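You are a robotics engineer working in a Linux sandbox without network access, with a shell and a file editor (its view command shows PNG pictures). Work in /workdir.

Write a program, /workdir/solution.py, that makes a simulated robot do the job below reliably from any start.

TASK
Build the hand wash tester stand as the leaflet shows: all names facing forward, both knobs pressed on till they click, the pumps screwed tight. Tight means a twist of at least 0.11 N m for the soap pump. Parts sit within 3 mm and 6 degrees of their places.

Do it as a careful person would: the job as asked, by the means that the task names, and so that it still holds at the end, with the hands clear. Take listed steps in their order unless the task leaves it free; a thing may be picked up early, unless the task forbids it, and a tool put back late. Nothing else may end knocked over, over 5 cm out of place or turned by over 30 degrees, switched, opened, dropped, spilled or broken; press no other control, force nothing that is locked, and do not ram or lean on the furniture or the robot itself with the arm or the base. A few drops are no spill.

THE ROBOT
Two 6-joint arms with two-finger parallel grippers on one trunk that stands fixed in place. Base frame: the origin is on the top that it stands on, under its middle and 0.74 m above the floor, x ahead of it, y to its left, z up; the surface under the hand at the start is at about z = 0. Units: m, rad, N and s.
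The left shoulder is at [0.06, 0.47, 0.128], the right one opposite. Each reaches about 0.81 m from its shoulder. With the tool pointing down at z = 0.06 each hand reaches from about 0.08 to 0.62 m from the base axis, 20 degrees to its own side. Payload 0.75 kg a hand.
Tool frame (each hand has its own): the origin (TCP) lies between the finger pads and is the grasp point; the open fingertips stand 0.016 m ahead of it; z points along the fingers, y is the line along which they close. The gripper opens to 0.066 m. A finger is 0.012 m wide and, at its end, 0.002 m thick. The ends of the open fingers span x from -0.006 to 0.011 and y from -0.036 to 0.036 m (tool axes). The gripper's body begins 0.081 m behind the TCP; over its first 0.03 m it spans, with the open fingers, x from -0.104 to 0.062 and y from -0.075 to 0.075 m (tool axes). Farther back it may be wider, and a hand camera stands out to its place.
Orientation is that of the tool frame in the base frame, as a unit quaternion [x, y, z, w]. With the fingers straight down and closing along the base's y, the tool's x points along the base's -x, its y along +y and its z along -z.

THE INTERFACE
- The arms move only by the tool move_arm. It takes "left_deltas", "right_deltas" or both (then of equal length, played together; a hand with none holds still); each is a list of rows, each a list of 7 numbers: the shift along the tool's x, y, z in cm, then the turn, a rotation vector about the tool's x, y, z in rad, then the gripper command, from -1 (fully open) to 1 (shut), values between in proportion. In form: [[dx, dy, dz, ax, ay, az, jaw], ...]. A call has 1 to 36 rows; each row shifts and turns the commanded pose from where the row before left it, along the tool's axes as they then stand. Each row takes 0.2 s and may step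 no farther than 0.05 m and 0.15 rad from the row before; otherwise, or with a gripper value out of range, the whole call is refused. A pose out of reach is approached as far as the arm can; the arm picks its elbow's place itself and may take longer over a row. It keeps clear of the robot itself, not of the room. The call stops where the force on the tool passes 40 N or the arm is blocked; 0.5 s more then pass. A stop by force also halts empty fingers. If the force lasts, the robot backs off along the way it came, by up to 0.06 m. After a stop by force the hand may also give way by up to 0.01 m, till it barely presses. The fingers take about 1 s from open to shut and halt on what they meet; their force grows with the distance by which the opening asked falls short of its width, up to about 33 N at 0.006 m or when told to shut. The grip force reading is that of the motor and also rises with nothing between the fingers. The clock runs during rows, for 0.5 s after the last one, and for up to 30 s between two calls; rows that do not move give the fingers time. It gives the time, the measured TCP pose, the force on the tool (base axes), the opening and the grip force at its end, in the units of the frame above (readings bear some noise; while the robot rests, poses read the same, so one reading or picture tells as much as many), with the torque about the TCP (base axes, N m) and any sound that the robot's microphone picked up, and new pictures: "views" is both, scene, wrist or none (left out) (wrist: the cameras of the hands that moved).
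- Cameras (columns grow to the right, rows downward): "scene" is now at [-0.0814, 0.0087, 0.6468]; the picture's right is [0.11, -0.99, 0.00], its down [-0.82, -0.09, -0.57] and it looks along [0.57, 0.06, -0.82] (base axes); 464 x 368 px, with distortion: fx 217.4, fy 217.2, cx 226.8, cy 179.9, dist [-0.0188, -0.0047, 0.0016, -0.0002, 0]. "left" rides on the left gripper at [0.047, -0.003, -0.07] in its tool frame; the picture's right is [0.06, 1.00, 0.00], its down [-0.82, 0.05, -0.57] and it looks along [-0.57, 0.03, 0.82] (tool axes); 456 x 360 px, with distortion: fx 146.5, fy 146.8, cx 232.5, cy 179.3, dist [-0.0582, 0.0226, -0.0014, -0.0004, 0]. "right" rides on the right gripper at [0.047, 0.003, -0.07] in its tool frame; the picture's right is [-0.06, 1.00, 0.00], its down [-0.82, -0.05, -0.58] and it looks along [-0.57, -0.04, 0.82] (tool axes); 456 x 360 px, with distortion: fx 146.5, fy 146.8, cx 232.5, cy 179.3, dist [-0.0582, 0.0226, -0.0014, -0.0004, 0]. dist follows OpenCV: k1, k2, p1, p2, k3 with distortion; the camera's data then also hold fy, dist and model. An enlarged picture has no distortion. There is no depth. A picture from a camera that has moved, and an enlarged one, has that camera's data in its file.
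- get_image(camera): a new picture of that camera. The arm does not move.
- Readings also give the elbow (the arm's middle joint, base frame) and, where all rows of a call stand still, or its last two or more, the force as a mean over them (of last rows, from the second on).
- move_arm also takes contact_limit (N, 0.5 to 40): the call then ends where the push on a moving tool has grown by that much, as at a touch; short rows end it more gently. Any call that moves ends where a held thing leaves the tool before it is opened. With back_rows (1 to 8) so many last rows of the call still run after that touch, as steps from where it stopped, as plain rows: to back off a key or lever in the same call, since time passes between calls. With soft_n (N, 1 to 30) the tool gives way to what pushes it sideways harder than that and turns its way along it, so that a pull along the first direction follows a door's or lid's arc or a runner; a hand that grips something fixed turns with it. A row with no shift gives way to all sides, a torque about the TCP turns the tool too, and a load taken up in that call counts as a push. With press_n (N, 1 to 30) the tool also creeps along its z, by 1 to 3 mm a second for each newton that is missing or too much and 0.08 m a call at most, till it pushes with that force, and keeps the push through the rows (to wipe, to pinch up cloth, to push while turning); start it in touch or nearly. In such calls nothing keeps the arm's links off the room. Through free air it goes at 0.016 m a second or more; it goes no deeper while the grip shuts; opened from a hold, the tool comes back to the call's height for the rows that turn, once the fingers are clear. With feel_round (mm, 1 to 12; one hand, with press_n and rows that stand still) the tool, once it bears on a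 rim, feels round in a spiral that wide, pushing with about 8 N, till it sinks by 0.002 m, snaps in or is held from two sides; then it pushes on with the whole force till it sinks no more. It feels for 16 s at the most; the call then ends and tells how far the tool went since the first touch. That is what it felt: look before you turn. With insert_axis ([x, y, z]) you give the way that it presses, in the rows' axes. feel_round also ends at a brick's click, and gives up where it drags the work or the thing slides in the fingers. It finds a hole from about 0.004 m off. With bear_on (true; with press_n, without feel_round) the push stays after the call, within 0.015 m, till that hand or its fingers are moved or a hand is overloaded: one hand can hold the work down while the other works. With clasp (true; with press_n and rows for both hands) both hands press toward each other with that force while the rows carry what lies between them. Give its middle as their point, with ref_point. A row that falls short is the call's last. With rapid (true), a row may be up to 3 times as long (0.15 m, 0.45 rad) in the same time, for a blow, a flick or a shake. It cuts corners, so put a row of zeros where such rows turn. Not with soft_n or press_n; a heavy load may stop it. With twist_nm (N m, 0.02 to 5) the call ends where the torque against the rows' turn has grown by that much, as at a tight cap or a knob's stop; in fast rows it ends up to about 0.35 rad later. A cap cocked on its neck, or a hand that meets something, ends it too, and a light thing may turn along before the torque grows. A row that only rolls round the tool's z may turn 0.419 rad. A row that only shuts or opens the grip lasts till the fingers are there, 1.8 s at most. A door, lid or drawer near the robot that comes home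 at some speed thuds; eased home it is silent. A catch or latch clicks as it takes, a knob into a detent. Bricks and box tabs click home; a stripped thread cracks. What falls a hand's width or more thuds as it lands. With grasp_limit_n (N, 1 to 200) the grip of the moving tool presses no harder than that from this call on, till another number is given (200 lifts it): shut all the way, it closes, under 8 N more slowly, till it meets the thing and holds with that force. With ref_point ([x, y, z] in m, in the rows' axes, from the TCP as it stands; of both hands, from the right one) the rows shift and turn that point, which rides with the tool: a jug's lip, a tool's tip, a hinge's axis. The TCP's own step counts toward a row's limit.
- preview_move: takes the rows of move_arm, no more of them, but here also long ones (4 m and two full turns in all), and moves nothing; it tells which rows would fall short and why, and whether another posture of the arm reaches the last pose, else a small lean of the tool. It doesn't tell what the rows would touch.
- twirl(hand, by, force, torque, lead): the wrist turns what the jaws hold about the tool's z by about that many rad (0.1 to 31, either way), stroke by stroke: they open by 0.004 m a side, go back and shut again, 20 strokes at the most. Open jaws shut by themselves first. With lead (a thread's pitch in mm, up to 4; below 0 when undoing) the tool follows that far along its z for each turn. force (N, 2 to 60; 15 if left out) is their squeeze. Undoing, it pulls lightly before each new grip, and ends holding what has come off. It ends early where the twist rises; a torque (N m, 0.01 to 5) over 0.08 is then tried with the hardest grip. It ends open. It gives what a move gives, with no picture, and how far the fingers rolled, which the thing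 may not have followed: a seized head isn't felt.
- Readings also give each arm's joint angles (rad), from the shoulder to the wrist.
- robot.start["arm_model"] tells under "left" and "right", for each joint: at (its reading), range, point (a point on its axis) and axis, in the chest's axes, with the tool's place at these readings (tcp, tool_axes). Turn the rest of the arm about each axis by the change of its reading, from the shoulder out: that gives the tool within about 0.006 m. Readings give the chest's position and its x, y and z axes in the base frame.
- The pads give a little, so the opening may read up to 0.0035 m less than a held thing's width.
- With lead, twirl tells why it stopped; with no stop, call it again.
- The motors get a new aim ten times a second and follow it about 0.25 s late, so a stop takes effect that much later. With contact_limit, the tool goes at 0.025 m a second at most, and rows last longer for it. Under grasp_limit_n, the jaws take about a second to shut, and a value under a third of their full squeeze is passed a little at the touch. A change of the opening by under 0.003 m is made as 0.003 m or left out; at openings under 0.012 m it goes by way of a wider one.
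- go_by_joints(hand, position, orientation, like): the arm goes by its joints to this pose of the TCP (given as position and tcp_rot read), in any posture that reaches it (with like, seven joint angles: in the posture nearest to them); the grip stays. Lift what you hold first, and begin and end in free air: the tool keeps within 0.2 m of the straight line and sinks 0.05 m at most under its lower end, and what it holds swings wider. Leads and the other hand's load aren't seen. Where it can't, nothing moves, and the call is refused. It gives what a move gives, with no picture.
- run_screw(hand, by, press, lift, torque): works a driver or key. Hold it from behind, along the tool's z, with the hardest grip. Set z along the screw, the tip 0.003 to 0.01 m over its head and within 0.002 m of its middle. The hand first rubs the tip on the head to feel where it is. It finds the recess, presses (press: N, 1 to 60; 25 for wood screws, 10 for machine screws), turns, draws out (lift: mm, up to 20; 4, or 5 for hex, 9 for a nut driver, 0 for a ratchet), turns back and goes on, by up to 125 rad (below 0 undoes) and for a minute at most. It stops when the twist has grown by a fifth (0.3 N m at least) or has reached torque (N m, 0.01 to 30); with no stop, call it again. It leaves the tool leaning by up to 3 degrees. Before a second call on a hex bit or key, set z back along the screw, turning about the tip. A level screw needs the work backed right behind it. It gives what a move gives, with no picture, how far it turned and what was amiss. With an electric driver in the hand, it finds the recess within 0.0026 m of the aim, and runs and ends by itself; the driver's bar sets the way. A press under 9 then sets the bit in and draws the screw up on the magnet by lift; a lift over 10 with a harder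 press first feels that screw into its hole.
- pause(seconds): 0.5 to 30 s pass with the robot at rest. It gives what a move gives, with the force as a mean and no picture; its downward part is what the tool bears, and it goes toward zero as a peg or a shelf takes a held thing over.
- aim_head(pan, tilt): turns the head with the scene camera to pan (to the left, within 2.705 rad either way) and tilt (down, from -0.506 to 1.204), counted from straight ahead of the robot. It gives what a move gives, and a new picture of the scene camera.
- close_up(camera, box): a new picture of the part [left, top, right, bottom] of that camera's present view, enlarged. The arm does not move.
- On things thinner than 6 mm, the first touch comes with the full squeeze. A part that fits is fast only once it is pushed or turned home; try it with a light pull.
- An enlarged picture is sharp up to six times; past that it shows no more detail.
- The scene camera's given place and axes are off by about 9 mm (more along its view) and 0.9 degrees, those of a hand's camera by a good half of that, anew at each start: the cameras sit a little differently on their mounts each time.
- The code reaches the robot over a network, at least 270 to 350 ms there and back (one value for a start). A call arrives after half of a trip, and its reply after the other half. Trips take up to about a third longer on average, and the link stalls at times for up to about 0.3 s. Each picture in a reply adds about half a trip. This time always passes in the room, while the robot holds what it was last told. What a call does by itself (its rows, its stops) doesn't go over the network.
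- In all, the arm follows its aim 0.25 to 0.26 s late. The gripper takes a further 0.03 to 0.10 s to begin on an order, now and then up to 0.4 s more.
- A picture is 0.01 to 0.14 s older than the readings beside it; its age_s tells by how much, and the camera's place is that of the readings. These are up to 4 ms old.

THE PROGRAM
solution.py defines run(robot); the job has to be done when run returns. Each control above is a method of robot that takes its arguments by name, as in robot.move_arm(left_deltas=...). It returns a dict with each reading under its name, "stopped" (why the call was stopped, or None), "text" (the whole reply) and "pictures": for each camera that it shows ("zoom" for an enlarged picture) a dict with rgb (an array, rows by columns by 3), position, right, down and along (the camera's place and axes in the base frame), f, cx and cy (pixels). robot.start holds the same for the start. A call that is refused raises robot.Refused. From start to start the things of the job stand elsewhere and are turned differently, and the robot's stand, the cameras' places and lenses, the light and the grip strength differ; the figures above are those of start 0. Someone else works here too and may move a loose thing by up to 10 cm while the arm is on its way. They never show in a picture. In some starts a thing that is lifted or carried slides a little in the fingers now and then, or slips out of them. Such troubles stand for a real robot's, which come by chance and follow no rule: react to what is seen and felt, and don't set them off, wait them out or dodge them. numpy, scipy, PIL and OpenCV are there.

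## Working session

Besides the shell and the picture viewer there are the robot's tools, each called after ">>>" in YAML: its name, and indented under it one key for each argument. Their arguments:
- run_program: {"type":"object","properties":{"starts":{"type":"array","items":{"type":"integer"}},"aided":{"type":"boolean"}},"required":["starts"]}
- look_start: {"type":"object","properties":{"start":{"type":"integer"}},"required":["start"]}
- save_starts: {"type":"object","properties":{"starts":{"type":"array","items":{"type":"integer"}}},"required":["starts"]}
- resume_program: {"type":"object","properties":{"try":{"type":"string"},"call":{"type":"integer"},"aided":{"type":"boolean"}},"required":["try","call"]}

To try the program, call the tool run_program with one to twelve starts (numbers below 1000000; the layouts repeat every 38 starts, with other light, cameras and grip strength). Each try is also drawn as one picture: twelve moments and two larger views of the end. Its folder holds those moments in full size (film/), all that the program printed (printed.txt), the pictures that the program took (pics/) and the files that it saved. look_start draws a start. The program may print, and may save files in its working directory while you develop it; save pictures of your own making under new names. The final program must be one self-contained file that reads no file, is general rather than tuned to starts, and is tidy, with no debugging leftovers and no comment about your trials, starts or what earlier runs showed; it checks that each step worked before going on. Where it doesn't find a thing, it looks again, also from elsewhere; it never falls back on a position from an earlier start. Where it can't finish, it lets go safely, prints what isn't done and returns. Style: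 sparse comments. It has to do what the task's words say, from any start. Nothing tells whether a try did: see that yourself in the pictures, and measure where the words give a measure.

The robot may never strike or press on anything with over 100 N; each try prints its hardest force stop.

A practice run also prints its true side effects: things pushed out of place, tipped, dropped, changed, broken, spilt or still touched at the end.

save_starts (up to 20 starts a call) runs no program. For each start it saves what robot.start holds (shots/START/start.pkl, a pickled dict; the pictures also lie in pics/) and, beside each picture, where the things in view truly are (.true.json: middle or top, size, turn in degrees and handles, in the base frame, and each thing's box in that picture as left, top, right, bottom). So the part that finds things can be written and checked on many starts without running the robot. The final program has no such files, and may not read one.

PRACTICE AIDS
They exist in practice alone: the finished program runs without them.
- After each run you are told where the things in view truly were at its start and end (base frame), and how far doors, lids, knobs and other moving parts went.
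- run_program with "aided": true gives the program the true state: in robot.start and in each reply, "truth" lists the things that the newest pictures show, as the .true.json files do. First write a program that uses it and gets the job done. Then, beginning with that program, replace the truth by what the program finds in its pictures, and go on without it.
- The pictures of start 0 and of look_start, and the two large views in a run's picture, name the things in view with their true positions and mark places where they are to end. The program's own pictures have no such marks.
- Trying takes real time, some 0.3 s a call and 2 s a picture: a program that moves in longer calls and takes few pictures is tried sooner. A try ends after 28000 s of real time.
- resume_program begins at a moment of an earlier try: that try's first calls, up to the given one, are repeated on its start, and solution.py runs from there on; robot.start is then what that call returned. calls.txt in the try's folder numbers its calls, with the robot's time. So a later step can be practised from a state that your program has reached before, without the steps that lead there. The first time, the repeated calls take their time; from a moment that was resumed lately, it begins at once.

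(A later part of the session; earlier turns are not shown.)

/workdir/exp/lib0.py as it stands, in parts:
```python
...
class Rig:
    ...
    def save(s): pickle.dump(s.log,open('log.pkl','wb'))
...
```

>>> run_program:
  starts: [503,507,508,509,510,511,513,516,520,526,528,530]

```text
start 503: the program ran to its end; ended at 1022 s after 415 calls; force stops 0; side effects: none; picture: runs/050_start503/film.png
truly, at the start (base frame, m): tester base middle [0.241, 0.015, 0.048], turned 175.0 degrees; pink tester bottle middle [0.506, 0.394, 0.047], turned -93.0 degrees; pink scent tile middle [0.246, 0.355, 0.015], turned 159.0 degrees; yellow tester bottle middle [0.359, 0.204, 0.047], turned -15.0 degrees; yellow scent tile middle [0.523, 0.264, 0.015], turned 40.0 degrees; green tester bottle middle [0.284, 0.218, 0.047], turned -94.0 degrees; green scent tile middle [0.176, 0.15, 0.015], turned 1.0 degrees; purple tester bottle middle [0.157, 0.355, 0.047], turned -55.0 degrees; purple scent tile middle [0.265, 0.119, 0.015], turned 76.0 degrees; locking bar middle [0.453, 0.002, 0.015], turned -91.0 degrees; soap pump middle [0.153, -0.274, 0.019], turned 80.0 degrees; soap pump middle [0.47, -0.197, 0.019], turned 107.0 degrees; soap pump middle [0.215, -0.126, 0.019], turned -51.0 degrees; soap pump middle [0.519, -0.294, 0.019], turned 45.0 degrees; locking knob middle [0.265, -0.084, 0.009], turned 125.0 degrees; locking knob middle [0.105, -0.132, 0.009], turned 12.0 degrees
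truly, at the end (base frame, m): tester base middle [0.241, 0.015, 0.048], turned 175.0 degrees; pink tester bottle middle [0.329, -0.008, 0.055], turned 175.0 degrees; pink scent tile middle [0.334, 0.042, 0.031], turned 175.0 degrees; yellow tester bottle middle [0.269, -0.004, 0.055], turned 175.0 degrees; yellow scent tile middle [0.274, 0.047, 0.031], turned 175.0 degrees; green tester bottle middle [0.21, 0.001, 0.055], turned 175.0 degrees; green scent tile middle [0.229, 0.046, 0.034], turned 180.0 degrees; purple tester bottle middle [0.15, 0.006, 0.055], turned 175.0 degrees; purple scent tile middle [0.154, 0.057, 0.031], turned 175.0 degrees; locking bar middle [0.453, 0.002, 0.015], turned -91.0 degrees; soap pump middle [0.153, -0.274, 0.019], turned 80.0 degrees; soap pump middle [0.47, -0.197, 0.019], turned 107.0 degrees; soap pump middle [0.215, -0.126, 0.019], turned -51.0 degrees; soap pump middle [0.519, -0.294, 0.019], turned 45.0 degrees; locking knob middle [0.265, -0.084, 0.009], turned 125.0 degrees; locking knob middle [0.105, -0.132, 0.009], turned 12.0 degrees
green tile: stopped in row 33 (left hand): the held thing left the tool; the commanded pose is now the measured one
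green tile: no hand can move the green tile
green tile: no hand can move the green tile
green tile: no hand can move the green tile
green tile: no hand can move the green tile
green tile: no hand can move the green tile
green tile: no hand can move the green tile
green tile: no hand can move the green tile
green tile: no hand can move the green tile
green tile: no hand can move the green tile
green tile: no hand can move the green tile
green tile: no hand can move the green tile
green tile: the green tile isn't where it was
green tile: no hand can move the green tile
green tile: no hand can move the green tile
Not done: bar, green tile, knob, knob, pump, pump, pump, pump, the last check

start 507: the program ran to its end; ended at 1997 s after 744 calls; force stops 0; side effects: none; picture: runs/050_start507/film.png
truly, at the start (base frame, m): tester base middle [0.303, -0.005, 0.048], turned -90.0 degrees; pink tester bottle middle [0.44, 0.215, 0.047], turned -166.0 degrees; pink scent tile middle [0.136, 0.057, 0.015], turned 21.0 degrees; yellow tester bottle middle [0.533, 0.242, 0.047], turned -28.0 degrees; yellow scent tile middle [0.213, 0.151, 0.015], turned -151.0 degrees; green tester bottle middle [0.371, 0.207, 0.047], turned -61.0 degrees; green scent tile middle [0.39, 0.312, 0.015], turned -166.0 degrees; purple tester bottle middle [0.303, 0.217, 0.047], turned 92.0 degrees; purple scent tile middle [0.075, 0.089, 0.015], turned -13.0 degrees; locking bar middle [0.452, -0.012, 0.015], turned -93.0 degrees; soap pump middle [0.278, -0.306, 0.019], turned 89.0 degrees; soap pump middle [0.448, -0.326, 0.019], turned 43.0 degrees; soap pump middle [0.17, -0.068, 0.019], turned 92.0 degrees; soap pump middle [0.093, -0.246, 0.019], turned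 61.0 degrees; locking knob middle [0.395, 0.022, 0.009], turned -168.0 degrees; locking knob middle [0.281, -0.222, 0.009], turned 140.0 degrees
truly, at the end (base frame, m): tester base middle [0.302, -0.004, 0.048], turned -90.0 degrees; pink tester bottle middle [0.318, 0.086, 0.055], turned -90.0 degrees; pink scent tile middle [0.267, 0.086, 0.031], turned -90.0 degrees; yellow tester bottle middle [0.318, 0.027, 0.055], turned -90.0 degrees; yellow scent tile middle [0.267, 0.026, 0.031], turned -89.0 degrees; green tester bottle middle [0.319, -0.033, 0.055], turned -90.0 degrees; green scent tile middle [0.268, -0.034, 0.031], turned -90.0 degrees; purple tester bottle middle [0.319, -0.094, 0.055], turned -90.0 degrees; purple scent tile middle [0.268, -0.094, 0.031], turned -89.0 degrees; locking bar middle [0.319, -0.003, 0.082], turned -89.0 degrees; soap pump middle [0.313, -0.094, 0.077], turned -88.0 degrees; soap pump middle [0.313, -0.033, 0.077], turned -92.0 degrees; soap pump middle [0.312, 0.027, 0.077], turned -91.0 degrees; soap pump middle [0.312, 0.086, 0.077], turned -90.0 degrees; locking knob middle [0.317, 0.132, 0.095], turned 153.0 degrees; locking knob middle [0.319, -0.14, 0.095], turned -36.0 degrees
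The stand is built.

start 508: the program ran to its end; ended at 2313 s after 835 calls; force stops 0; side effects: none; picture: runs/050_start508/film.png
truly, at the start (base frame, m): tester base middle [0.304, 0.06, 0.048], turned 90.0 degrees; pink tester bottle middle [0.317, 0.269, 0.047], turned 94.0 degrees; pink scent tile middle [0.121, 0.121, 0.015], turned 2.0 degrees; yellow tester bottle middle [0.228, 0.333, 0.047], turned 40.0 degrees; yellow scent tile middle [0.26, 0.251, 0.015], turned 120.0 degrees; green tester bottle middle [0.321, 0.455, 0.047], turned 52.0 degrees; green scent tile middle [0.405, 0.274, 0.015], turned 28.0 degrees; purple tester bottle middle [0.119, 0.029, 0.047], turned -152.0 degrees; purple scent tile middle [0.194, 0.237, 0.015], turned 8.0 degrees; locking bar middle [0.434, 0.04, 0.015], turned -93.0 degrees; soap pump middle [0.427, -0.269, 0.019], turned 36.0 degrees; soap pump middle [0.213, -0.347, 0.019], turned 97.0 degrees; soap pump middle [0.197, 0.091, 0.019], turned -53.0 degrees; soap pump middle [0.227, -0.151, 0.019], turned -151.0 degrees; locking knob middle [0.173, -0.066, 0.009], turned -61.0 degrees; locking knob middle [0.127, -0.147, 0.009], turned -93.0 degrees
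truly, at the end (base frame, m): tester base middle [0.301, 0.061, 0.048], turned 90.0 degrees; pink tester bottle middle [0.284, -0.029, 0.055], turned 90.0 degrees; pink scent tile middle [0.335, -0.028, 0.031], turned 90.0 degrees; yellow tester bottle middle [0.284, 0.031, 0.055], turned 89.0 degrees; yellow scent tile middle [0.335, 0.031, 0.031], turned 90.0 degrees; green tester bottle middle [0.285, 0.091, 0.055], turned 89.0 degrees; green scent tile middle [0.336, 0.091, 0.031], turned 90.0 degrees; purple tester bottle middle [0.285, 0.152, 0.055], turned 89.0 degrees; purple scent tile middle [0.336, 0.151, 0.031], turned 90.0 degrees; locking bar middle [0.284, 0.061, 0.082], turned -90.0 degrees; soap pump middle [0.29, 0.091, 0.077], turned 89.0 degrees; soap pump middle [0.29, -0.028, 0.077], turned 92.0 degrees; soap pump middle [0.29, 0.031, 0.077], turned 90.0 degrees; soap pump middle [0.291, 0.152, 0.077], turned 91.0 degrees; locking knob middle [0.285, 0.197, 0.095], turned -31.0 degrees; locking knob middle [0.284, -0.075, 0.095], turned -19.0 degrees
The stand is built.

start 509: the program ran to its end; ended at 1805 s after 676 calls; force stops 0; side effects: none; picture: runs/050_start509/film.png
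truly, at the start (base frame, m): tester base middle [0.317, 0.013, 0.048], turned -89.0 degrees; pink tester bottle middle [0.308, 0.261, 0.047], turned -119.0 degrees; pink scent tile middle [0.411, 0.191, 0.015], turned 105.0 degrees; yellow tester bottle middle [0.282, 0.38, 0.047], turned -82.0 degrees; yellow scent tile middle [0.072, 0.246, 0.015], turned 116.0 degrees; green tester bottle middle [0.423, 0.322, 0.047], turned -1.0 degrees; green scent tile middle [0.149, 0.167, 0.015], turned 163.0 degrees; purple tester bottle middle [0.139, 0.031, 0.047], turned -121.0 degrees; purple scent tile middle [0.216, 0.103, 0.015], turned 114.0 degrees; locking bar middle [0.424, 0.001, 0.015], turned -87.0 degrees; soap pump middle [0.277, -0.374, 0.019], turned 59.0 degrees; soap pump middle [0.116, -0.16, 0.019], turned -34.0 degrees; soap pump middle [0.549, -0.346, 0.019], turned -94.0 degrees; soap pump middle [0.121, -0.28, 0.019], turned 20.0 degrees; locking knob middle [0.224, 0.011, 0.009], turned 138.0 degrees; locking knob middle [0.282, -0.288, 0.009], turned 71.0 degrees
truly, at the end (base frame, m): tester base middle [0.315, 0.013, 0.048], turned -89.0 degrees; pink tester bottle middle [0.33, 0.103, 0.055], turned -89.0 degrees; pink scent tile middle [0.279, 0.102, 0.031], turned -89.0 degrees; yellow tester bottle middle [0.33, 0.043, 0.055], turned -89.0 degrees; yellow scent tile middle [0.28, 0.041, 0.031], turned -89.0 degrees; green tester bottle middle [0.332, -0.017, 0.055], turned -89.0 degrees; green scent tile middle [0.281, -0.018, 0.031], turned -89.0 degrees; purple tester bottle middle [0.333, -0.077, 0.055], turned -90.0 degrees; purple scent tile middle [0.282, -0.078, 0.031], turned -89.0 degrees; locking bar middle [0.331,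 0.013, 0.082], turned -89.0 degrees; soap pump middle [0.326, -0.017, 0.077], turned -87.0 degrees; soap pump middle [0.327, -0.077, 0.077], turned -89.0 degrees; soap pump middle [0.324, 0.103, 0.077], turned -89.0 degrees; soap pump middle [0.325, 0.042, 0.077], turned -87.0 degrees; locking knob middle [0.334, -0.123, 0.095], turned -71.0 degrees; locking knob middle [0.329, 0.149, 0.095], turned -171.0 degrees
The stand is built.

start 510: the program ran to its end; ended at 1745 s after 672 calls; force stops 0; side effects: none; picture: runs/050_start510/film.png
truly, at the start (base frame, m): tester base middle [0.306, 0.042, 0.048], turned -95.0 degrees; pink tester bottle middle [0.168, 0.334, 0.047], turned 89.0 degrees; pink scent tile middle [0.217, 0.126, 0.015], turned -81.0 degrees; yellow tester bottle middle [0.242, 0.333, 0.047], turned -158.0 degrees; yellow scent tile middle [0.309, 0.384, 0.015], turned 101.0 degrees; green tester bottle middle [0.42, 0.361, 0.047], turned 177.0 degrees; green scent tile middle [0.363, 0.267, 0.015], turned -165.0 degrees; purple tester bottle middle [0.448, 0.217, 0.047], turned 128.0 degrees; purple scent tile middle [0.109, 0.131, 0.015], turned -93.0 degrees; locking bar middle [0.431, -0.024, 0.015], turned -86.0 degrees; soap pump middle [0.116, -0.037, 0.019], turned 14.0 degrees; soap pump middle [0.189, -0.326, 0.019], turned 120.0 degrees; soap pump middle [0.335, -0.199, 0.061], turned 44.0 degrees; soap pump middle [0.523, -0.28, 0.019], turned -72.0 degrees; locking knob middle [0.161, -0.2, 0.009], turned -177.0 degrees; locking knob middle [0.271, -0.299, 0.009], turned 87.0 degrees
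truly, at the end (base frame, m): tester base middle [0.304, 0.042, 0.048], turned -95.0 degrees; pink tester bottle middle [0.327, 0.13, 0.055], turned -96.0 degrees; pink scent tile middle [0.277, 0.135, 0.031], turned -95.0 degrees; yellow tester bottle middle [0.322, 0.07, 0.055], turned -96.0 degrees; yellow scent tile middle [0.271, 0.075, 0.031], turned -94.0 degrees; green tester bottle middle [0.317, 0.011, 0.055], turned -96.0 degrees; green scent tile middle [0.266, 0.015, 0.031], turned -95.0 degrees; purple tester bottle middle [0.311, -0.049, 0.055], turned -96.0 degrees; purple scent tile middle [0.261, -0.045, 0.031], turned -95.0 degrees; locking bar middle [0.319, 0.041, 0.082], turned -95.0 degrees; soap pump middle [0.311, 0.011, 0.077], turned -95.0 degrees; soap pump middle [0.317, 0.071, 0.077], turned -96.0 degrees; soap pump middle [0.322, 0.13, 0.077], turned -90.0 degrees; soap pump middle [0.306, -0.049, 0.077], turned -98.0 degrees; locking knob middle [0.307, -0.095, 0.095], turned 118.0 degrees; locking knob middle [0.332, 0.176, 0.095], turned -145.0 degrees
The stand is built.

start 511: the program ran to its end; ended at 1843 s after 673 calls; force stops 0; side effects: none; picture: runs/050_start511/film.png
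truly, at the start (base frame, m): tester base middle [0.312, -0.009, 0.048], turned -91.0 degrees; pink tester bottle middle [0.493, 0.386, 0.047], turned 29.0 degrees; pink scent tile middle [0.192, 0.166, 0.015], turned 71.0 degrees; yellow tester bottle middle [0.145, 0.04, 0.047], turned 87.0 degrees; yellow scent tile middle [0.406, 0.33, 0.015], turned 56.0 degrees; green tester bottle middle [0.582, 0.303, 0.047], turned -1.0 degrees; green scent tile middle [0.245, 0.199, 0.015], turned 152.0 degrees; purple tester bottle middle [0.362, 0.265, 0.047], turned -106.0 degrees; purple scent tile middle [0.306, 0.286, 0.015], turned 79.0 degrees; locking bar middle [0.417, 0.035, 0.015], turned -87.0 degrees; soap pump middle [0.215, -0.144, 0.019], turned 136.0 degrees; soap pump middle [0.201, -0.356, 0.019], turned 90.0 degrees; soap pump middle [0.111, -0.171, 0.019], turned 43.0 degrees; soap pump middle [0.522, -0.296, 0.019], turned -127.0 degrees; locking knob middle [0.551, -0.37, 0.009], turned -147.0 degrees; locking knob middle [0.276, -0.192, 0.009], turned -78.0 degrees
truly, at the end (base frame, m): tester base middle [0.311, -0.01, 0.048], turned -91.0 degrees; pink tester bottle middle [0.329, 0.08, 0.055], turned -92.0 degrees; pink scent tile middle [0.278, 0.081, 0.031], turned -91.0 degrees; yellow tester bottle middle [0.328, 0.02, 0.055], turned -92.0 degrees; yellow scent tile middle [0.277, 0.021, 0.031], turned -91.0 degrees; green tester bottle middle [0.326, -0.04, 0.055], turned -92.0 degrees; green scent tile middle [0.275, -0.039, 0.031], turned -91.0 degrees; purple tester bottle middle [0.324, -0.1, 0.055], turned -92.0 degrees; purple scent tile middle [0.274, -0.099, 0.031], turned -91.0 degrees; locking bar middle [0.327, -0.01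, 0.082], turned -91.0 degrees; soap pump middle [0.323, 0.08, 0.077], turned -91.0 degrees; soap pump middle [0.319, -0.1, 0.077], turned -90.0 degrees; soap pump middle [0.322, 0.02, 0.077], turned -93.0 degrees; soap pump middle [0.321, -0.04, 0.077], turned -90.0 degrees; locking knob middle [0.323, -0.146, 0.095], turned 108.0 degrees; locking knob middle [0.33, 0.126, 0.095], turned -51.0 degrees
pump: the pump needs another grasp
The stand is built.

start 513: the program ran to its end; ended at 1410 s after 482 calls; force stops 0; side effects: none; picture: runs/050_start513/film.png
truly, at the start (base frame, m): tester base middle [0.31, 0.059, 0.048], turned -84.0 degrees; pink tester bottle middle [0.637, 0.342, 0.047], turned 87.0 degrees; pink scent tile middle [0.099, 0.086, 0.015], turned 67.0 degrees; yellow tester bottle middle [0.151, 0.301, 0.047], turned 174.0 degrees; yellow scent tile middle [0.094, 0.168, 0.015], turned -30.0 degrees; green tester bottle middle [0.386, 0.286, 0.047], turned 102.0 degrees; green scent tile middle [0.233, 0.372, 0.015], turned 137.0 degrees; purple tester bottle middle [0.219, 0.288, 0.047], turned 128.0 degrees; purple scent tile middle [0.522, 0.431, 0.015], turned -33.0 degrees; locking bar middle [0.435, 0.051, 0.015], turned -89.0 degrees; soap pump middle [0.182, -0.22, 0.019], turned -133.0 degrees; soap pump middle [0.314, -0.205, 0.061], turned -145.0 degrees; soap pump middle [0.189, -0.337, 0.019], turned 84.0 degrees; soap pump middle [0.52, -0.272, 0.019], turned 151.0 degrees; locking knob middle [0.209, -0.057, 0.009], turned -103.0 degrees; locking knob middle [0.414, -0.301, 0.009], turned 131.0 degrees
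truly, at the end (base frame, m): tester base middle [0.31, 0.059, 0.048], turned -84.0 degrees; pink tester bottle middle [0.317, 0.15, 0.055], turned -84.0 degrees; pink scent tile middle [0.266, 0.145, 0.031], turned -84.0 degrees; yellow tester bottle middle [0.323, 0.091, 0.055], turned -84.0 degrees; yellow scent tile middle [0.272, 0.085, 0.031], turned -84.0 degrees; green tester bottle middle [0.33, 0.031, 0.055], turned -84.0 degrees; green scent tile middle [0.279, 0.026, 0.031], turned -83.0 degrees; purple tester bottle middle [0.336, -0.029, 0.055], turned -84.0 degrees; purple scent tile middle [0.285, -0.034, 0.031], turned -85.0 degrees; locking bar middle [0.412, 0.074, 0.011], turned 109.0 degrees; soap pump middle [0.182, -0.22, 0.019], turned -133.0 degrees; soap pump middle [0.314, -0.205, 0.061], turned -145.0 degrees; soap pump middle [0.189, -0.337, 0.019], turned 84.0 degrees; soap pump middle [0.52, -0.272, 0.019], turned 151.0 degrees; locking knob middle [0.209, -0.057, 0.009], turned -103.0 degrees; locking knob middle [0.414, -0.301, 0.009], turned 131.0 degrees
purple tile: stopped in row 5 (left hand): the held thing left the tool; the commanded pose is now the measured one
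bar: stopped in row 23 (left hand): the held thing left the tool; the commanded pose is now the measured one
bar: no hand can move the bar
bar: no hand can move the bar
bar: the fingers missed the bar
bar: the bar isn't where it was
bar: no hand can move the bar
bar: no hand can move the bar
bar: no hand can move the bar
bar: no hand can move the bar
bar: no hand can move the bar
bar: no hand can move the bar
bar: no hand can move the bar
bar: no hand can move the bar
bar: no hand can move the bar
bar: no hand can move the bar
Not done: bar, knob, knob, pump, pump, pump, pump, the last check

start 516: the program ran to its end; ended at 2256 s after 850 calls; force stops 0; side effects: none; picture: runs/050_start516/film.png
truly, at the start (base frame, m): tester base middle [0.23, 0.02, 0.048], turned 4.0 degrees; pink tester bottle middle [0.164, 0.37, 0.047], turned 105.0 degrees; pink scent tile middle [0.524, 0.249, 0.015], turned -119.0 degrees; yellow tester bottle middle [0.336, 0.138, 0.047], turned 4.0 degrees; yellow scent tile middle [0.24, 0.188, 0.015], turned 97.0 degrees; green tester bottle middle [0.451, 0.226, 0.047], turned -137.0 degrees; green scent tile middle [0.246, -0.075, 0.015], turned -11.0 degrees; purple tester bottle middle [0.13, 0.237, 0.047], turned 177.0 degrees; purple scent tile middle [0.602, 0.32, 0.015], turned 160.0 degrees; locking bar middle [0.435, -0.005, 0.015], turned -90.0 degrees; soap pump middle [0.326, -0.148, 0.019], turned -14.0 degrees; soap pump middle [0.225, -0.223, 0.019], turned 125.0 degrees; soap pump middle [0.438, -0.187, 0.019], turned 23.0 degrees; soap pump middle [0.152, -0.175, 0.019], turned -106.0 degrees; locking knob middle [0.262, -0.335, 0.009], turned 173.0 degrees; locking knob middle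 [0.414, -0.367, 0.009], turned -115.0 degrees
truly, at the end (base frame, m): tester base middle [0.23, 0.022, 0.048], turned 4.0 degrees; pink tester bottle middle [0.139, 0.032, 0.055], turned 4.0 degrees; pink scent tile middle [0.143, -0.02, 0.031], turned 5.0 degrees; yellow tester bottle middle [0.199, 0.036, 0.055], turned 4.0 degrees; yellow scent tile middle [0.202, -0.014, 0.031], turned 4.0 degrees; green tester bottle middle [0.258, 0.041, 0.055], turned 3.0 degrees; green scent tile middle [0.263, -0.01, 0.031], turned 4.0 degrees; purple tester bottle middle [0.318, 0.045, 0.055], turned 4.0 degrees; purple scent tile middle [0.322, -0.006, 0.031], turned 5.0 degrees; locking bar middle [0.228, 0.038, 0.082], turned -176.0 degrees; soap pump middle [0.199, 0.031, 0.077], turned 5.0 degrees; soap pump middle [0.319, 0.039, 0.077], turned 5.0 degrees; soap pump middle [0.139, 0.026, 0.077], turned 5.0 degrees; soap pump middle [0.259, 0.035, 0.077], turned 3.0 degrees; locking knob middle [0.364, 0.048, 0.095], turned -62.0 degrees; locking knob middle [0.093, 0.028, 0.095], turned -169.0 degrees
base: the hands' pictures of the base don't agree
The stand is built.

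start 520: the program ran to its end; ended at 1894 s after 736 calls; force stops 0; side effects: none; picture: runs/050_start520/film.png
truly, at the start (base frame, m): tester base middle [0.313, -0.028, 0.048], turned -88.0 degrees; pink tester bottle middle [0.299, 0.272, 0.047], turned -66.0 degrees; pink scent tile middle [0.282, 0.159, 0.015], turned -164.0 degrees; yellow tester bottle middle [0.444, 0.241, 0.047], turned 149.0 degrees; yellow scent tile middle [0.303, 0.448, 0.015], turned -93.0 degrees; green tester bottle middle [0.509, 0.394, 0.047], turned 67.0 degrees; green scent tile middle [0.197, 0.043, 0.015], turned -6.0 degrees; purple tester bottle middle [0.155, 0.216, 0.047], turned 29.0 degrees; purple scent tile middle [0.134, 0.328, 0.015], turned -111.0 degrees; locking bar middle [0.442, 0.031, 0.015], turned -82.0 degrees; soap pump middle [0.196, -0.368, 0.019], turned -56.0 degrees; soap pump middle [0.558, -0.327, 0.019], turned -144.0 degrees; soap pump middle [0.046, -0.167, 0.019], turned 30.0 degrees; soap pump middle [0.111, -0.058, 0.019], turned 83.0 degrees; locking knob middle [0.2, -0.119, 0.009], turned 40.0 degrees; locking knob middle [0.558, -0.246, 0.009], turned 55.0 degrees
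truly, at the end (base frame, m): tester base middle [0.312, -0.028, 0.048], turned -88.0 degrees; pink tester bottle middle [0.325, 0.062, 0.055], turned -89.0 degrees; pink scent tile middle [0.274, 0.06, 0.031], turned -88.0 degrees; yellow tester bottle middle [0.327, 0.002, 0.055], turned -89.0 degrees; yellow scent tile middle [0.277, 0.0, 0.031], turned -88.0 degrees; green tester bottle middle [0.329, -0.058, 0.055], turned -88.0 degrees; green scent tile middle [0.278, -0.059, 0.031], turned -89.0 degrees; purple tester bottle middle [0.331, -0.118, 0.055], turned -89.0 degrees; purple scent tile middle [0.28, -0.119, 0.031], turned -89.0 degrees; locking bar middle [0.328, -0.027, 0.082], turned -88.0 degrees; soap pump middle [0.32, 0.062, 0.077], turned -87.0 degrees; soap pump middle [0.324, -0.058, 0.077], turned -86.0 degrees; soap pump middle [0.321, 0.002, 0.077], turned -86.0 degrees; soap pump middle [0.325, -0.118, 0.077], turned -89.0 degrees; locking knob middle [0.324, 0.108, 0.095], turned -92.0 degrees; locking knob middle [0.332, -0.164, 0.095], turned -167.0 degrees
The stand is built.

start 526: the program ran to its end; ended at 2375 s after 867 calls; force stops 0; side effects: none; picture: runs/050_start526/film.png
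truly, at the start (base frame, m): tester base middle [0.334, 0.078, 0.048], turned -90.0 degrees; pink tester bottle middle [0.087, 0.11, 0.047], turned 149.0 degrees; pink scent tile middle [0.211, 0.177, 0.015], turned -121.0 degrees; yellow tester bottle middle [0.213, 0.24, 0.047], turned 164.0 degrees; yellow scent tile middle [0.263, 0.373, 0.015], turned -154.0 degrees; green tester bottle middle [0.594, 0.371, 0.047], turned 115.0 degrees; green scent tile middle [0.288, 0.454, 0.015], turned 77.0 degrees; purple tester bottle middle [0.49, 0.394, 0.047], turned -170.0 degrees; purple scent tile middle [0.364, 0.319, 0.015], turned 81.0 degrees; locking bar middle [0.439, 0.058, 0.015], turned -89.0 degrees; soap pump middle [0.141, -0.001, 0.019], turned 77.0 degrees; soap pump middle [0.47, -0.227, 0.019], turned 109.0 degrees; soap pump middle [0.435, -0.347, 0.019], turned 176.0 degrees; soap pump middle [0.189, -0.174, 0.019], turned -137.0 degrees; locking knob middle [0.295, -0.317, 0.009], turned -96.0 degrees; locking knob middle [0.23, -0.319, 0.009], turned -171.0 degrees
truly, at the end (base frame, m): tester base middle [0.331, 0.075, 0.048], turned -89.0 degrees; pink tester bottle middle [0.344, 0.166, 0.055], turned -89.0 degrees; pink scent tile middle [0.293, 0.165, 0.031], turned -89.0 degrees; yellow tester bottle middle [0.346, 0.106, 0.055], turned -89.0 degrees; yellow scent tile middle [0.295, 0.104, 0.031], turned -88.0 degrees; green tester bottle middle [0.348, 0.046, 0.055], turned -89.0 degrees; green scent tile middle [0.297, 0.044, 0.031], turned -89.0 degrees; purple tester bottle middle [0.349, -0.014, 0.055], turned -89.0 degrees; purple scent tile middle [0.299, -0.016, 0.031], turned -89.0 degrees; locking bar middle [0.346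, 0.076, 0.082], turned 91.0 degrees; soap pump middle [0.344, -0.015, 0.077], turned -86.0 degrees; soap pump middle [0.34, 0.106, 0.077], turned -91.0 degrees; soap pump middle [0.342, 0.046, 0.077], turned -86.0 degrees; soap pump middle [0.339, 0.166, 0.077], turned -94.0 degrees; locking knob middle [0.35, -0.06, 0.095], turned 54.0 degrees; locking knob middle [0.343, 0.212, 0.095], turned -82.0 degrees
pink bottle: stopped in row 8 (left hand): the held thing left the tool; the commanded pose is now the measured one
pink bottle: stopped in row 5 (left hand): the held thing left the tool; the commanded pose is now the measured one
The stand is built.

start 528: the program ran to its end; ended at 2416 s after 918 calls; force stops 0; side effects: none; picture: runs/050_start528/film.png
truly, at the start (base frame, m): tester base middle [0.318, 0.04, 0.048], turned -86.0 degrees; pink tester bottle middle [0.589, 0.315, 0.047], turned -124.0 degrees; pink scent tile middle [0.19, -0.008, 0.015], turned -106.0 degrees; yellow tester bottle middle [0.261, 0.279, 0.047], turned -126.0 degrees; yellow scent tile middle [0.136, 0.304, 0.015], turned -144.0 degrees; green tester bottle middle [0.441, 0.31, 0.047], turned -131.0 degrees; green scent tile middle [0.364, 0.338, 0.015], turned 178.0 degrees; purple tester bottle middle [0.18, 0.073, 0.047], turned 27.0 degrees; purple scent tile middle [0.327, 0.396, 0.015], turned -59.0 degrees; locking bar middle [0.449, 0.033, 0.015], turned -85.0 degrees; soap pump middle [0.516, -0.386, 0.019], turned -151.0 degrees; soap pump middle [0.238, -0.271, 0.019], turned -155.0 degrees; soap pump middle [0.484, -0.281, 0.019], turned 121.0 degrees; soap pump middle [0.231, -0.215, 0.019], turned -131.0 degrees; locking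 knob middle [0.278, -0.172, 0.009], turned 21.0 degrees; locking knob middle [0.203, -0.118, 0.009], turned -94.0 degrees
truly, at the end (base frame, m): tester base middle [0.318, 0.04, 0.048], turned -86.0 degrees; pink tester bottle middle [0.328, 0.131, 0.055], turned -87.0 degrees; pink scent tile middle [0.276, 0.127, 0.031], turned -85.0 degrees; yellow tester bottle middle [0.332, 0.07, 0.055], turned -87.0 degrees; yellow scent tile middle [0.281, 0.067, 0.031], turned -87.0 degrees; green tester bottle middle [0.335, 0.011, 0.055], turned -86.0 degrees; green scent tile middle [0.285, 0.007, 0.031], turned -86.0 degrees; purple tester bottle middle [0.34, -0.049, 0.055], turned -86.0 degrees; purple scent tile middle [0.289, -0.052, 0.031], turned -85.0 degrees; locking bar middle [0.334, 0.042, 0.082], turned -86.0 degrees; soap pump middle [0.33, 0.01, 0.077], turned -84.0 degrees; soap pump middle [0.326, 0.07, 0.077], turned -85.0 degrees; soap pump middle [0.335, -0.049, 0.077], turned -85.0 degrees; soap pump middle [0.322, 0.13, 0.077], turned -86.0 degrees; locking knob middle [0.343, -0.095, 0.095], turned 114.0 degrees; locking knob middle [0.324, 0.176, 0.095], turned 150.0 degrees
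pink tile: the pink tile has slid in the fingers
pink tile: stopped in row 5 (left hand): the held thing left the tool; the commanded pose is now the measured one
bar: stopped in row 4 (left hand): the held thing left the tool; the commanded pose is now the measured one
pump: stopped in row 7 (right hand): the held thing left the tool; the commanded pose is now the measured one
The stand is built.

start 530: the program ran to its end; ended at 2257 s after 830 calls; force stops 0; side effects: none; picture: runs/050_start530/film.png
truly, at the start (base frame, m): tester base middle [0.303, -0.005, 0.048], turned -90.0 degrees; pink tester bottle middle [0.418, 0.334, 0.047], turned 46.0 degrees; pink scent tile middle [0.214, -0.044, 0.015], turned -28.0 degrees; yellow tester bottle middle [0.329, 0.285, 0.047], turned 70.0 degrees; yellow scent tile middle [0.2, 0.035, 0.015], turned -74.0 degrees; green tester bottle middle [0.312, 0.194, 0.047], turned -93.0 degrees; green scent tile middle [0.554, 0.312, 0.015], turned -108.0 degrees; purple tester bottle middle [0.162, 0.304, 0.047], turned 107.0 degrees; purple scent tile middle [0.131, 0.147, 0.015], turned -78.0 degrees; locking bar middle [0.417, 0.027, 0.015], turned -83.0 degrees; soap pump middle [0.311, -0.38, 0.019], turned -159.0 degrees; soap pump middle [0.49, -0.373, 0.019], turned -147.0 degrees; soap pump middle [0.535, -0.295, 0.019], turned -142.0 degrees; soap pump middle [0.202, -0.342, 0.019], turned 123.0 degrees; locking knob middle [0.158, -0.162, 0.009], turned 76.0 degrees; locking knob middle [0.194, -0.09, 0.009], turned 109.0 degrees
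truly, at the end (base frame, m): tester base middle [0.299, -0.007, 0.048], turned -90.0 degrees; pink tester bottle middle [0.316, 0.083, 0.055], turned -90.0 degrees; pink scent tile middle [0.265, 0.083, 0.031], turned -90.0 degrees; yellow tester bottle middle [0.315, 0.023, 0.055], turned -91.0 degrees; yellow scent tile middle [0.265, 0.023, 0.031], turned -90.0 degrees; green tester bottle middle [0.315, -0.037, 0.055], turned -91.0 degrees; green scent tile middle [0.264, -0.037, 0.031], turned -90.0 degrees; purple tester bottle middle [0.315, -0.096, 0.055], turned -91.0 degrees; purple scent tile middle [0.264, -0.097, 0.031], turned -90.0 degrees; locking bar middle [0.315, -0.006, 0.082], turned -90.0 degrees; soap pump middle [0.309, 0.023, 0.077], turned -92.0 degrees; soap pump middle [0.309, -0.097, 0.077], turned -86.0 degrees; soap pump middle [0.31, -0.037, 0.077], turned -88.0 degrees; soap pump middle [0.31, 0.083, 0.077], turned -91.0 degrees; locking knob middle [0.315, -0.143, 0.095], turned 1.0 degrees; locking knob middle [0.316, 0.129, 0.095], turned -36.0 degrees
The stand is built.
```

```bash
cd /workdir
python - <<'E'
from PIL import Image
import glob,os
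ims=[]
for s in (503,513):
    fs=sorted(glob.glob(f'runs/050_start{s}/pics/*.png'))
    print(s,len(fs),[os.path.basename(f)[:-4] for f in fs[-30:]])
    ims.append(Image.open(f'runs/050_start{s}/end.png').convert('RGB').resize((800,640)))
W=Image.new('RGB',(1600,640))
for i,im in enumerate(ims): W.paste(im,(800*i,0))
W.save('view/a.png')
E
```

```text
503 197 ['394_zoom', '395_zoom', '396_zoom', '397_zoom', '398_zoom', '400_zoom', '405_scene', '408_scene', '411_scene', '412_zoom', '413_zoom', '414_zoom', '415_zoom', '416_zoom', '417_zoom', '418_zoom', '420_zoom', '422_zoom', '425_zoom', '432_scene', '433_zoom', '434_zoom', '435_zoom', '436_zoom', '437_zoom', '438_zoom', '439_zoom', '441_zoom', '444_zoom', '450_scene']Traceback (most recent call last):
  File "<stdin>", line 7, in <module>
    fp = builtins.open(filename, "rb")
FileNotFoundError: [Errno 2] No such file or directory: 'runs/050_start503/end.png'
```

View /workdir/view/a.png

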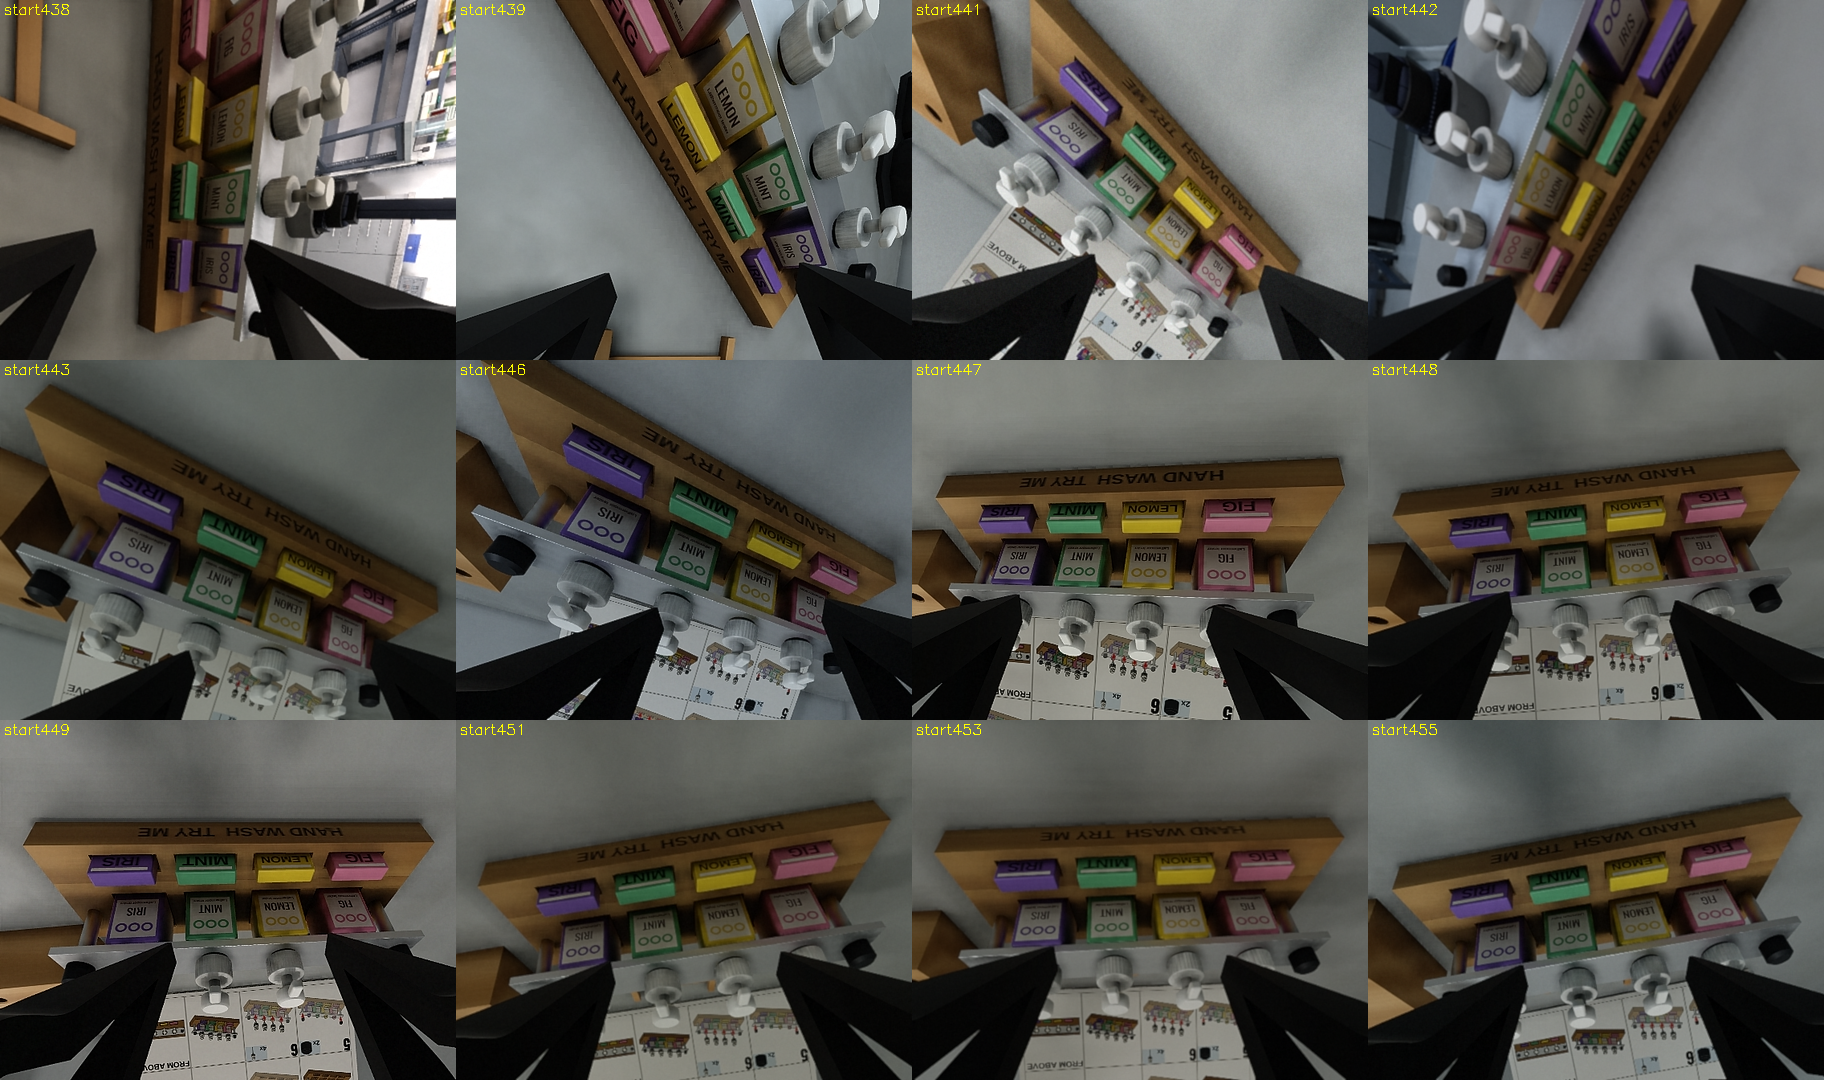

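```bash
cd /workdir && python - <<'E'
from PIL import Image, ImageDraw
import glob,os
def last(s,n):
    fs=sorted(glob.glob(f'runs/050_start{s}/pics/*.png'))
    return fs
W=Image.new('RGB',(1600,1280))
a=[f'runs/050_start503/pics/{n}.png' for n in ('398_zoom','400_zoom','418_zoom','420_zoom','422_zoom','425_zoom','441_zoom','444_zoom')]
fs=last(513,0); print([os.path.basename(f)[:-4] for f in fs[-95:]])
b=[f for f in fs[-40:]]
b=[b[i] for i in (-1,-2,-3,-4,-5,-6,-14,-15)]
for i,f in enumerate(a+b):
    im=Image.open(f).convert('RGB').resize((400,320)); ImageDraw.Draw(im).text((4,4),os.path.basename(f),fill='yellow')
    W.paste(im,(400*(i%4),320*(i//4)))
W.save('view/a.png')
E
```

```text
['324_left', '325_zoom', '327_scene', '328_zoom', '329_scene', '331_zoom', '333_zoom', '338_left', '340_left', '342_left', '350_left', '351_zoom', '353_scene', '354_zoom', '355_scene', '357_zoom', '362_left', '369_scene', '370_zoom', '371_zoom', '372_zoom', '373_zoom', '374_zoom', '375_zoom', '376_zoom', '378_zoom', '382_zoom', '384_zoom', '385_zoom', '389_zoom', '395_scene', '398_scene', '399_zoom', '400_zoom', '401_zoom', '402_zoom', '403_zoom', '404_zoom', '405_zoom', '407_zoom', '410_zoom', '421_scene', '422_zoom', '424_zoom', '430_scene', '431_zoom', '432_zoom', '433_zoom', '434_zoom', '435_zoom', '436_zoom', '437_zoom', '439_zoom', '445_scene', '446_zoom', '447_zoom', '448_zoom', '449_zoom', '450_zoom', '451_zoom', '452_zoom', '454_zoom', '456_zoom', '457_zoom', '460_zoom', '462_zoom', '463_zoom', '465_zoom', '472_scene', '475_scene', '478_scene', '479_zoom', '480_zoom', '481_zoom', '482_zoom', '483_zoom', '484_zoom', '485_zoom', '487_zoom', '493_scene', '496_scene', '499_scene', '500_zoom', '501_zoom', '502_zoom', '503_zoom', '504_zoom', '505_zoom', '506_zoom', '508_zoom', '510_zoom',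 '511_zoom', '514_zoom', '520_scene', '523_scene']
```

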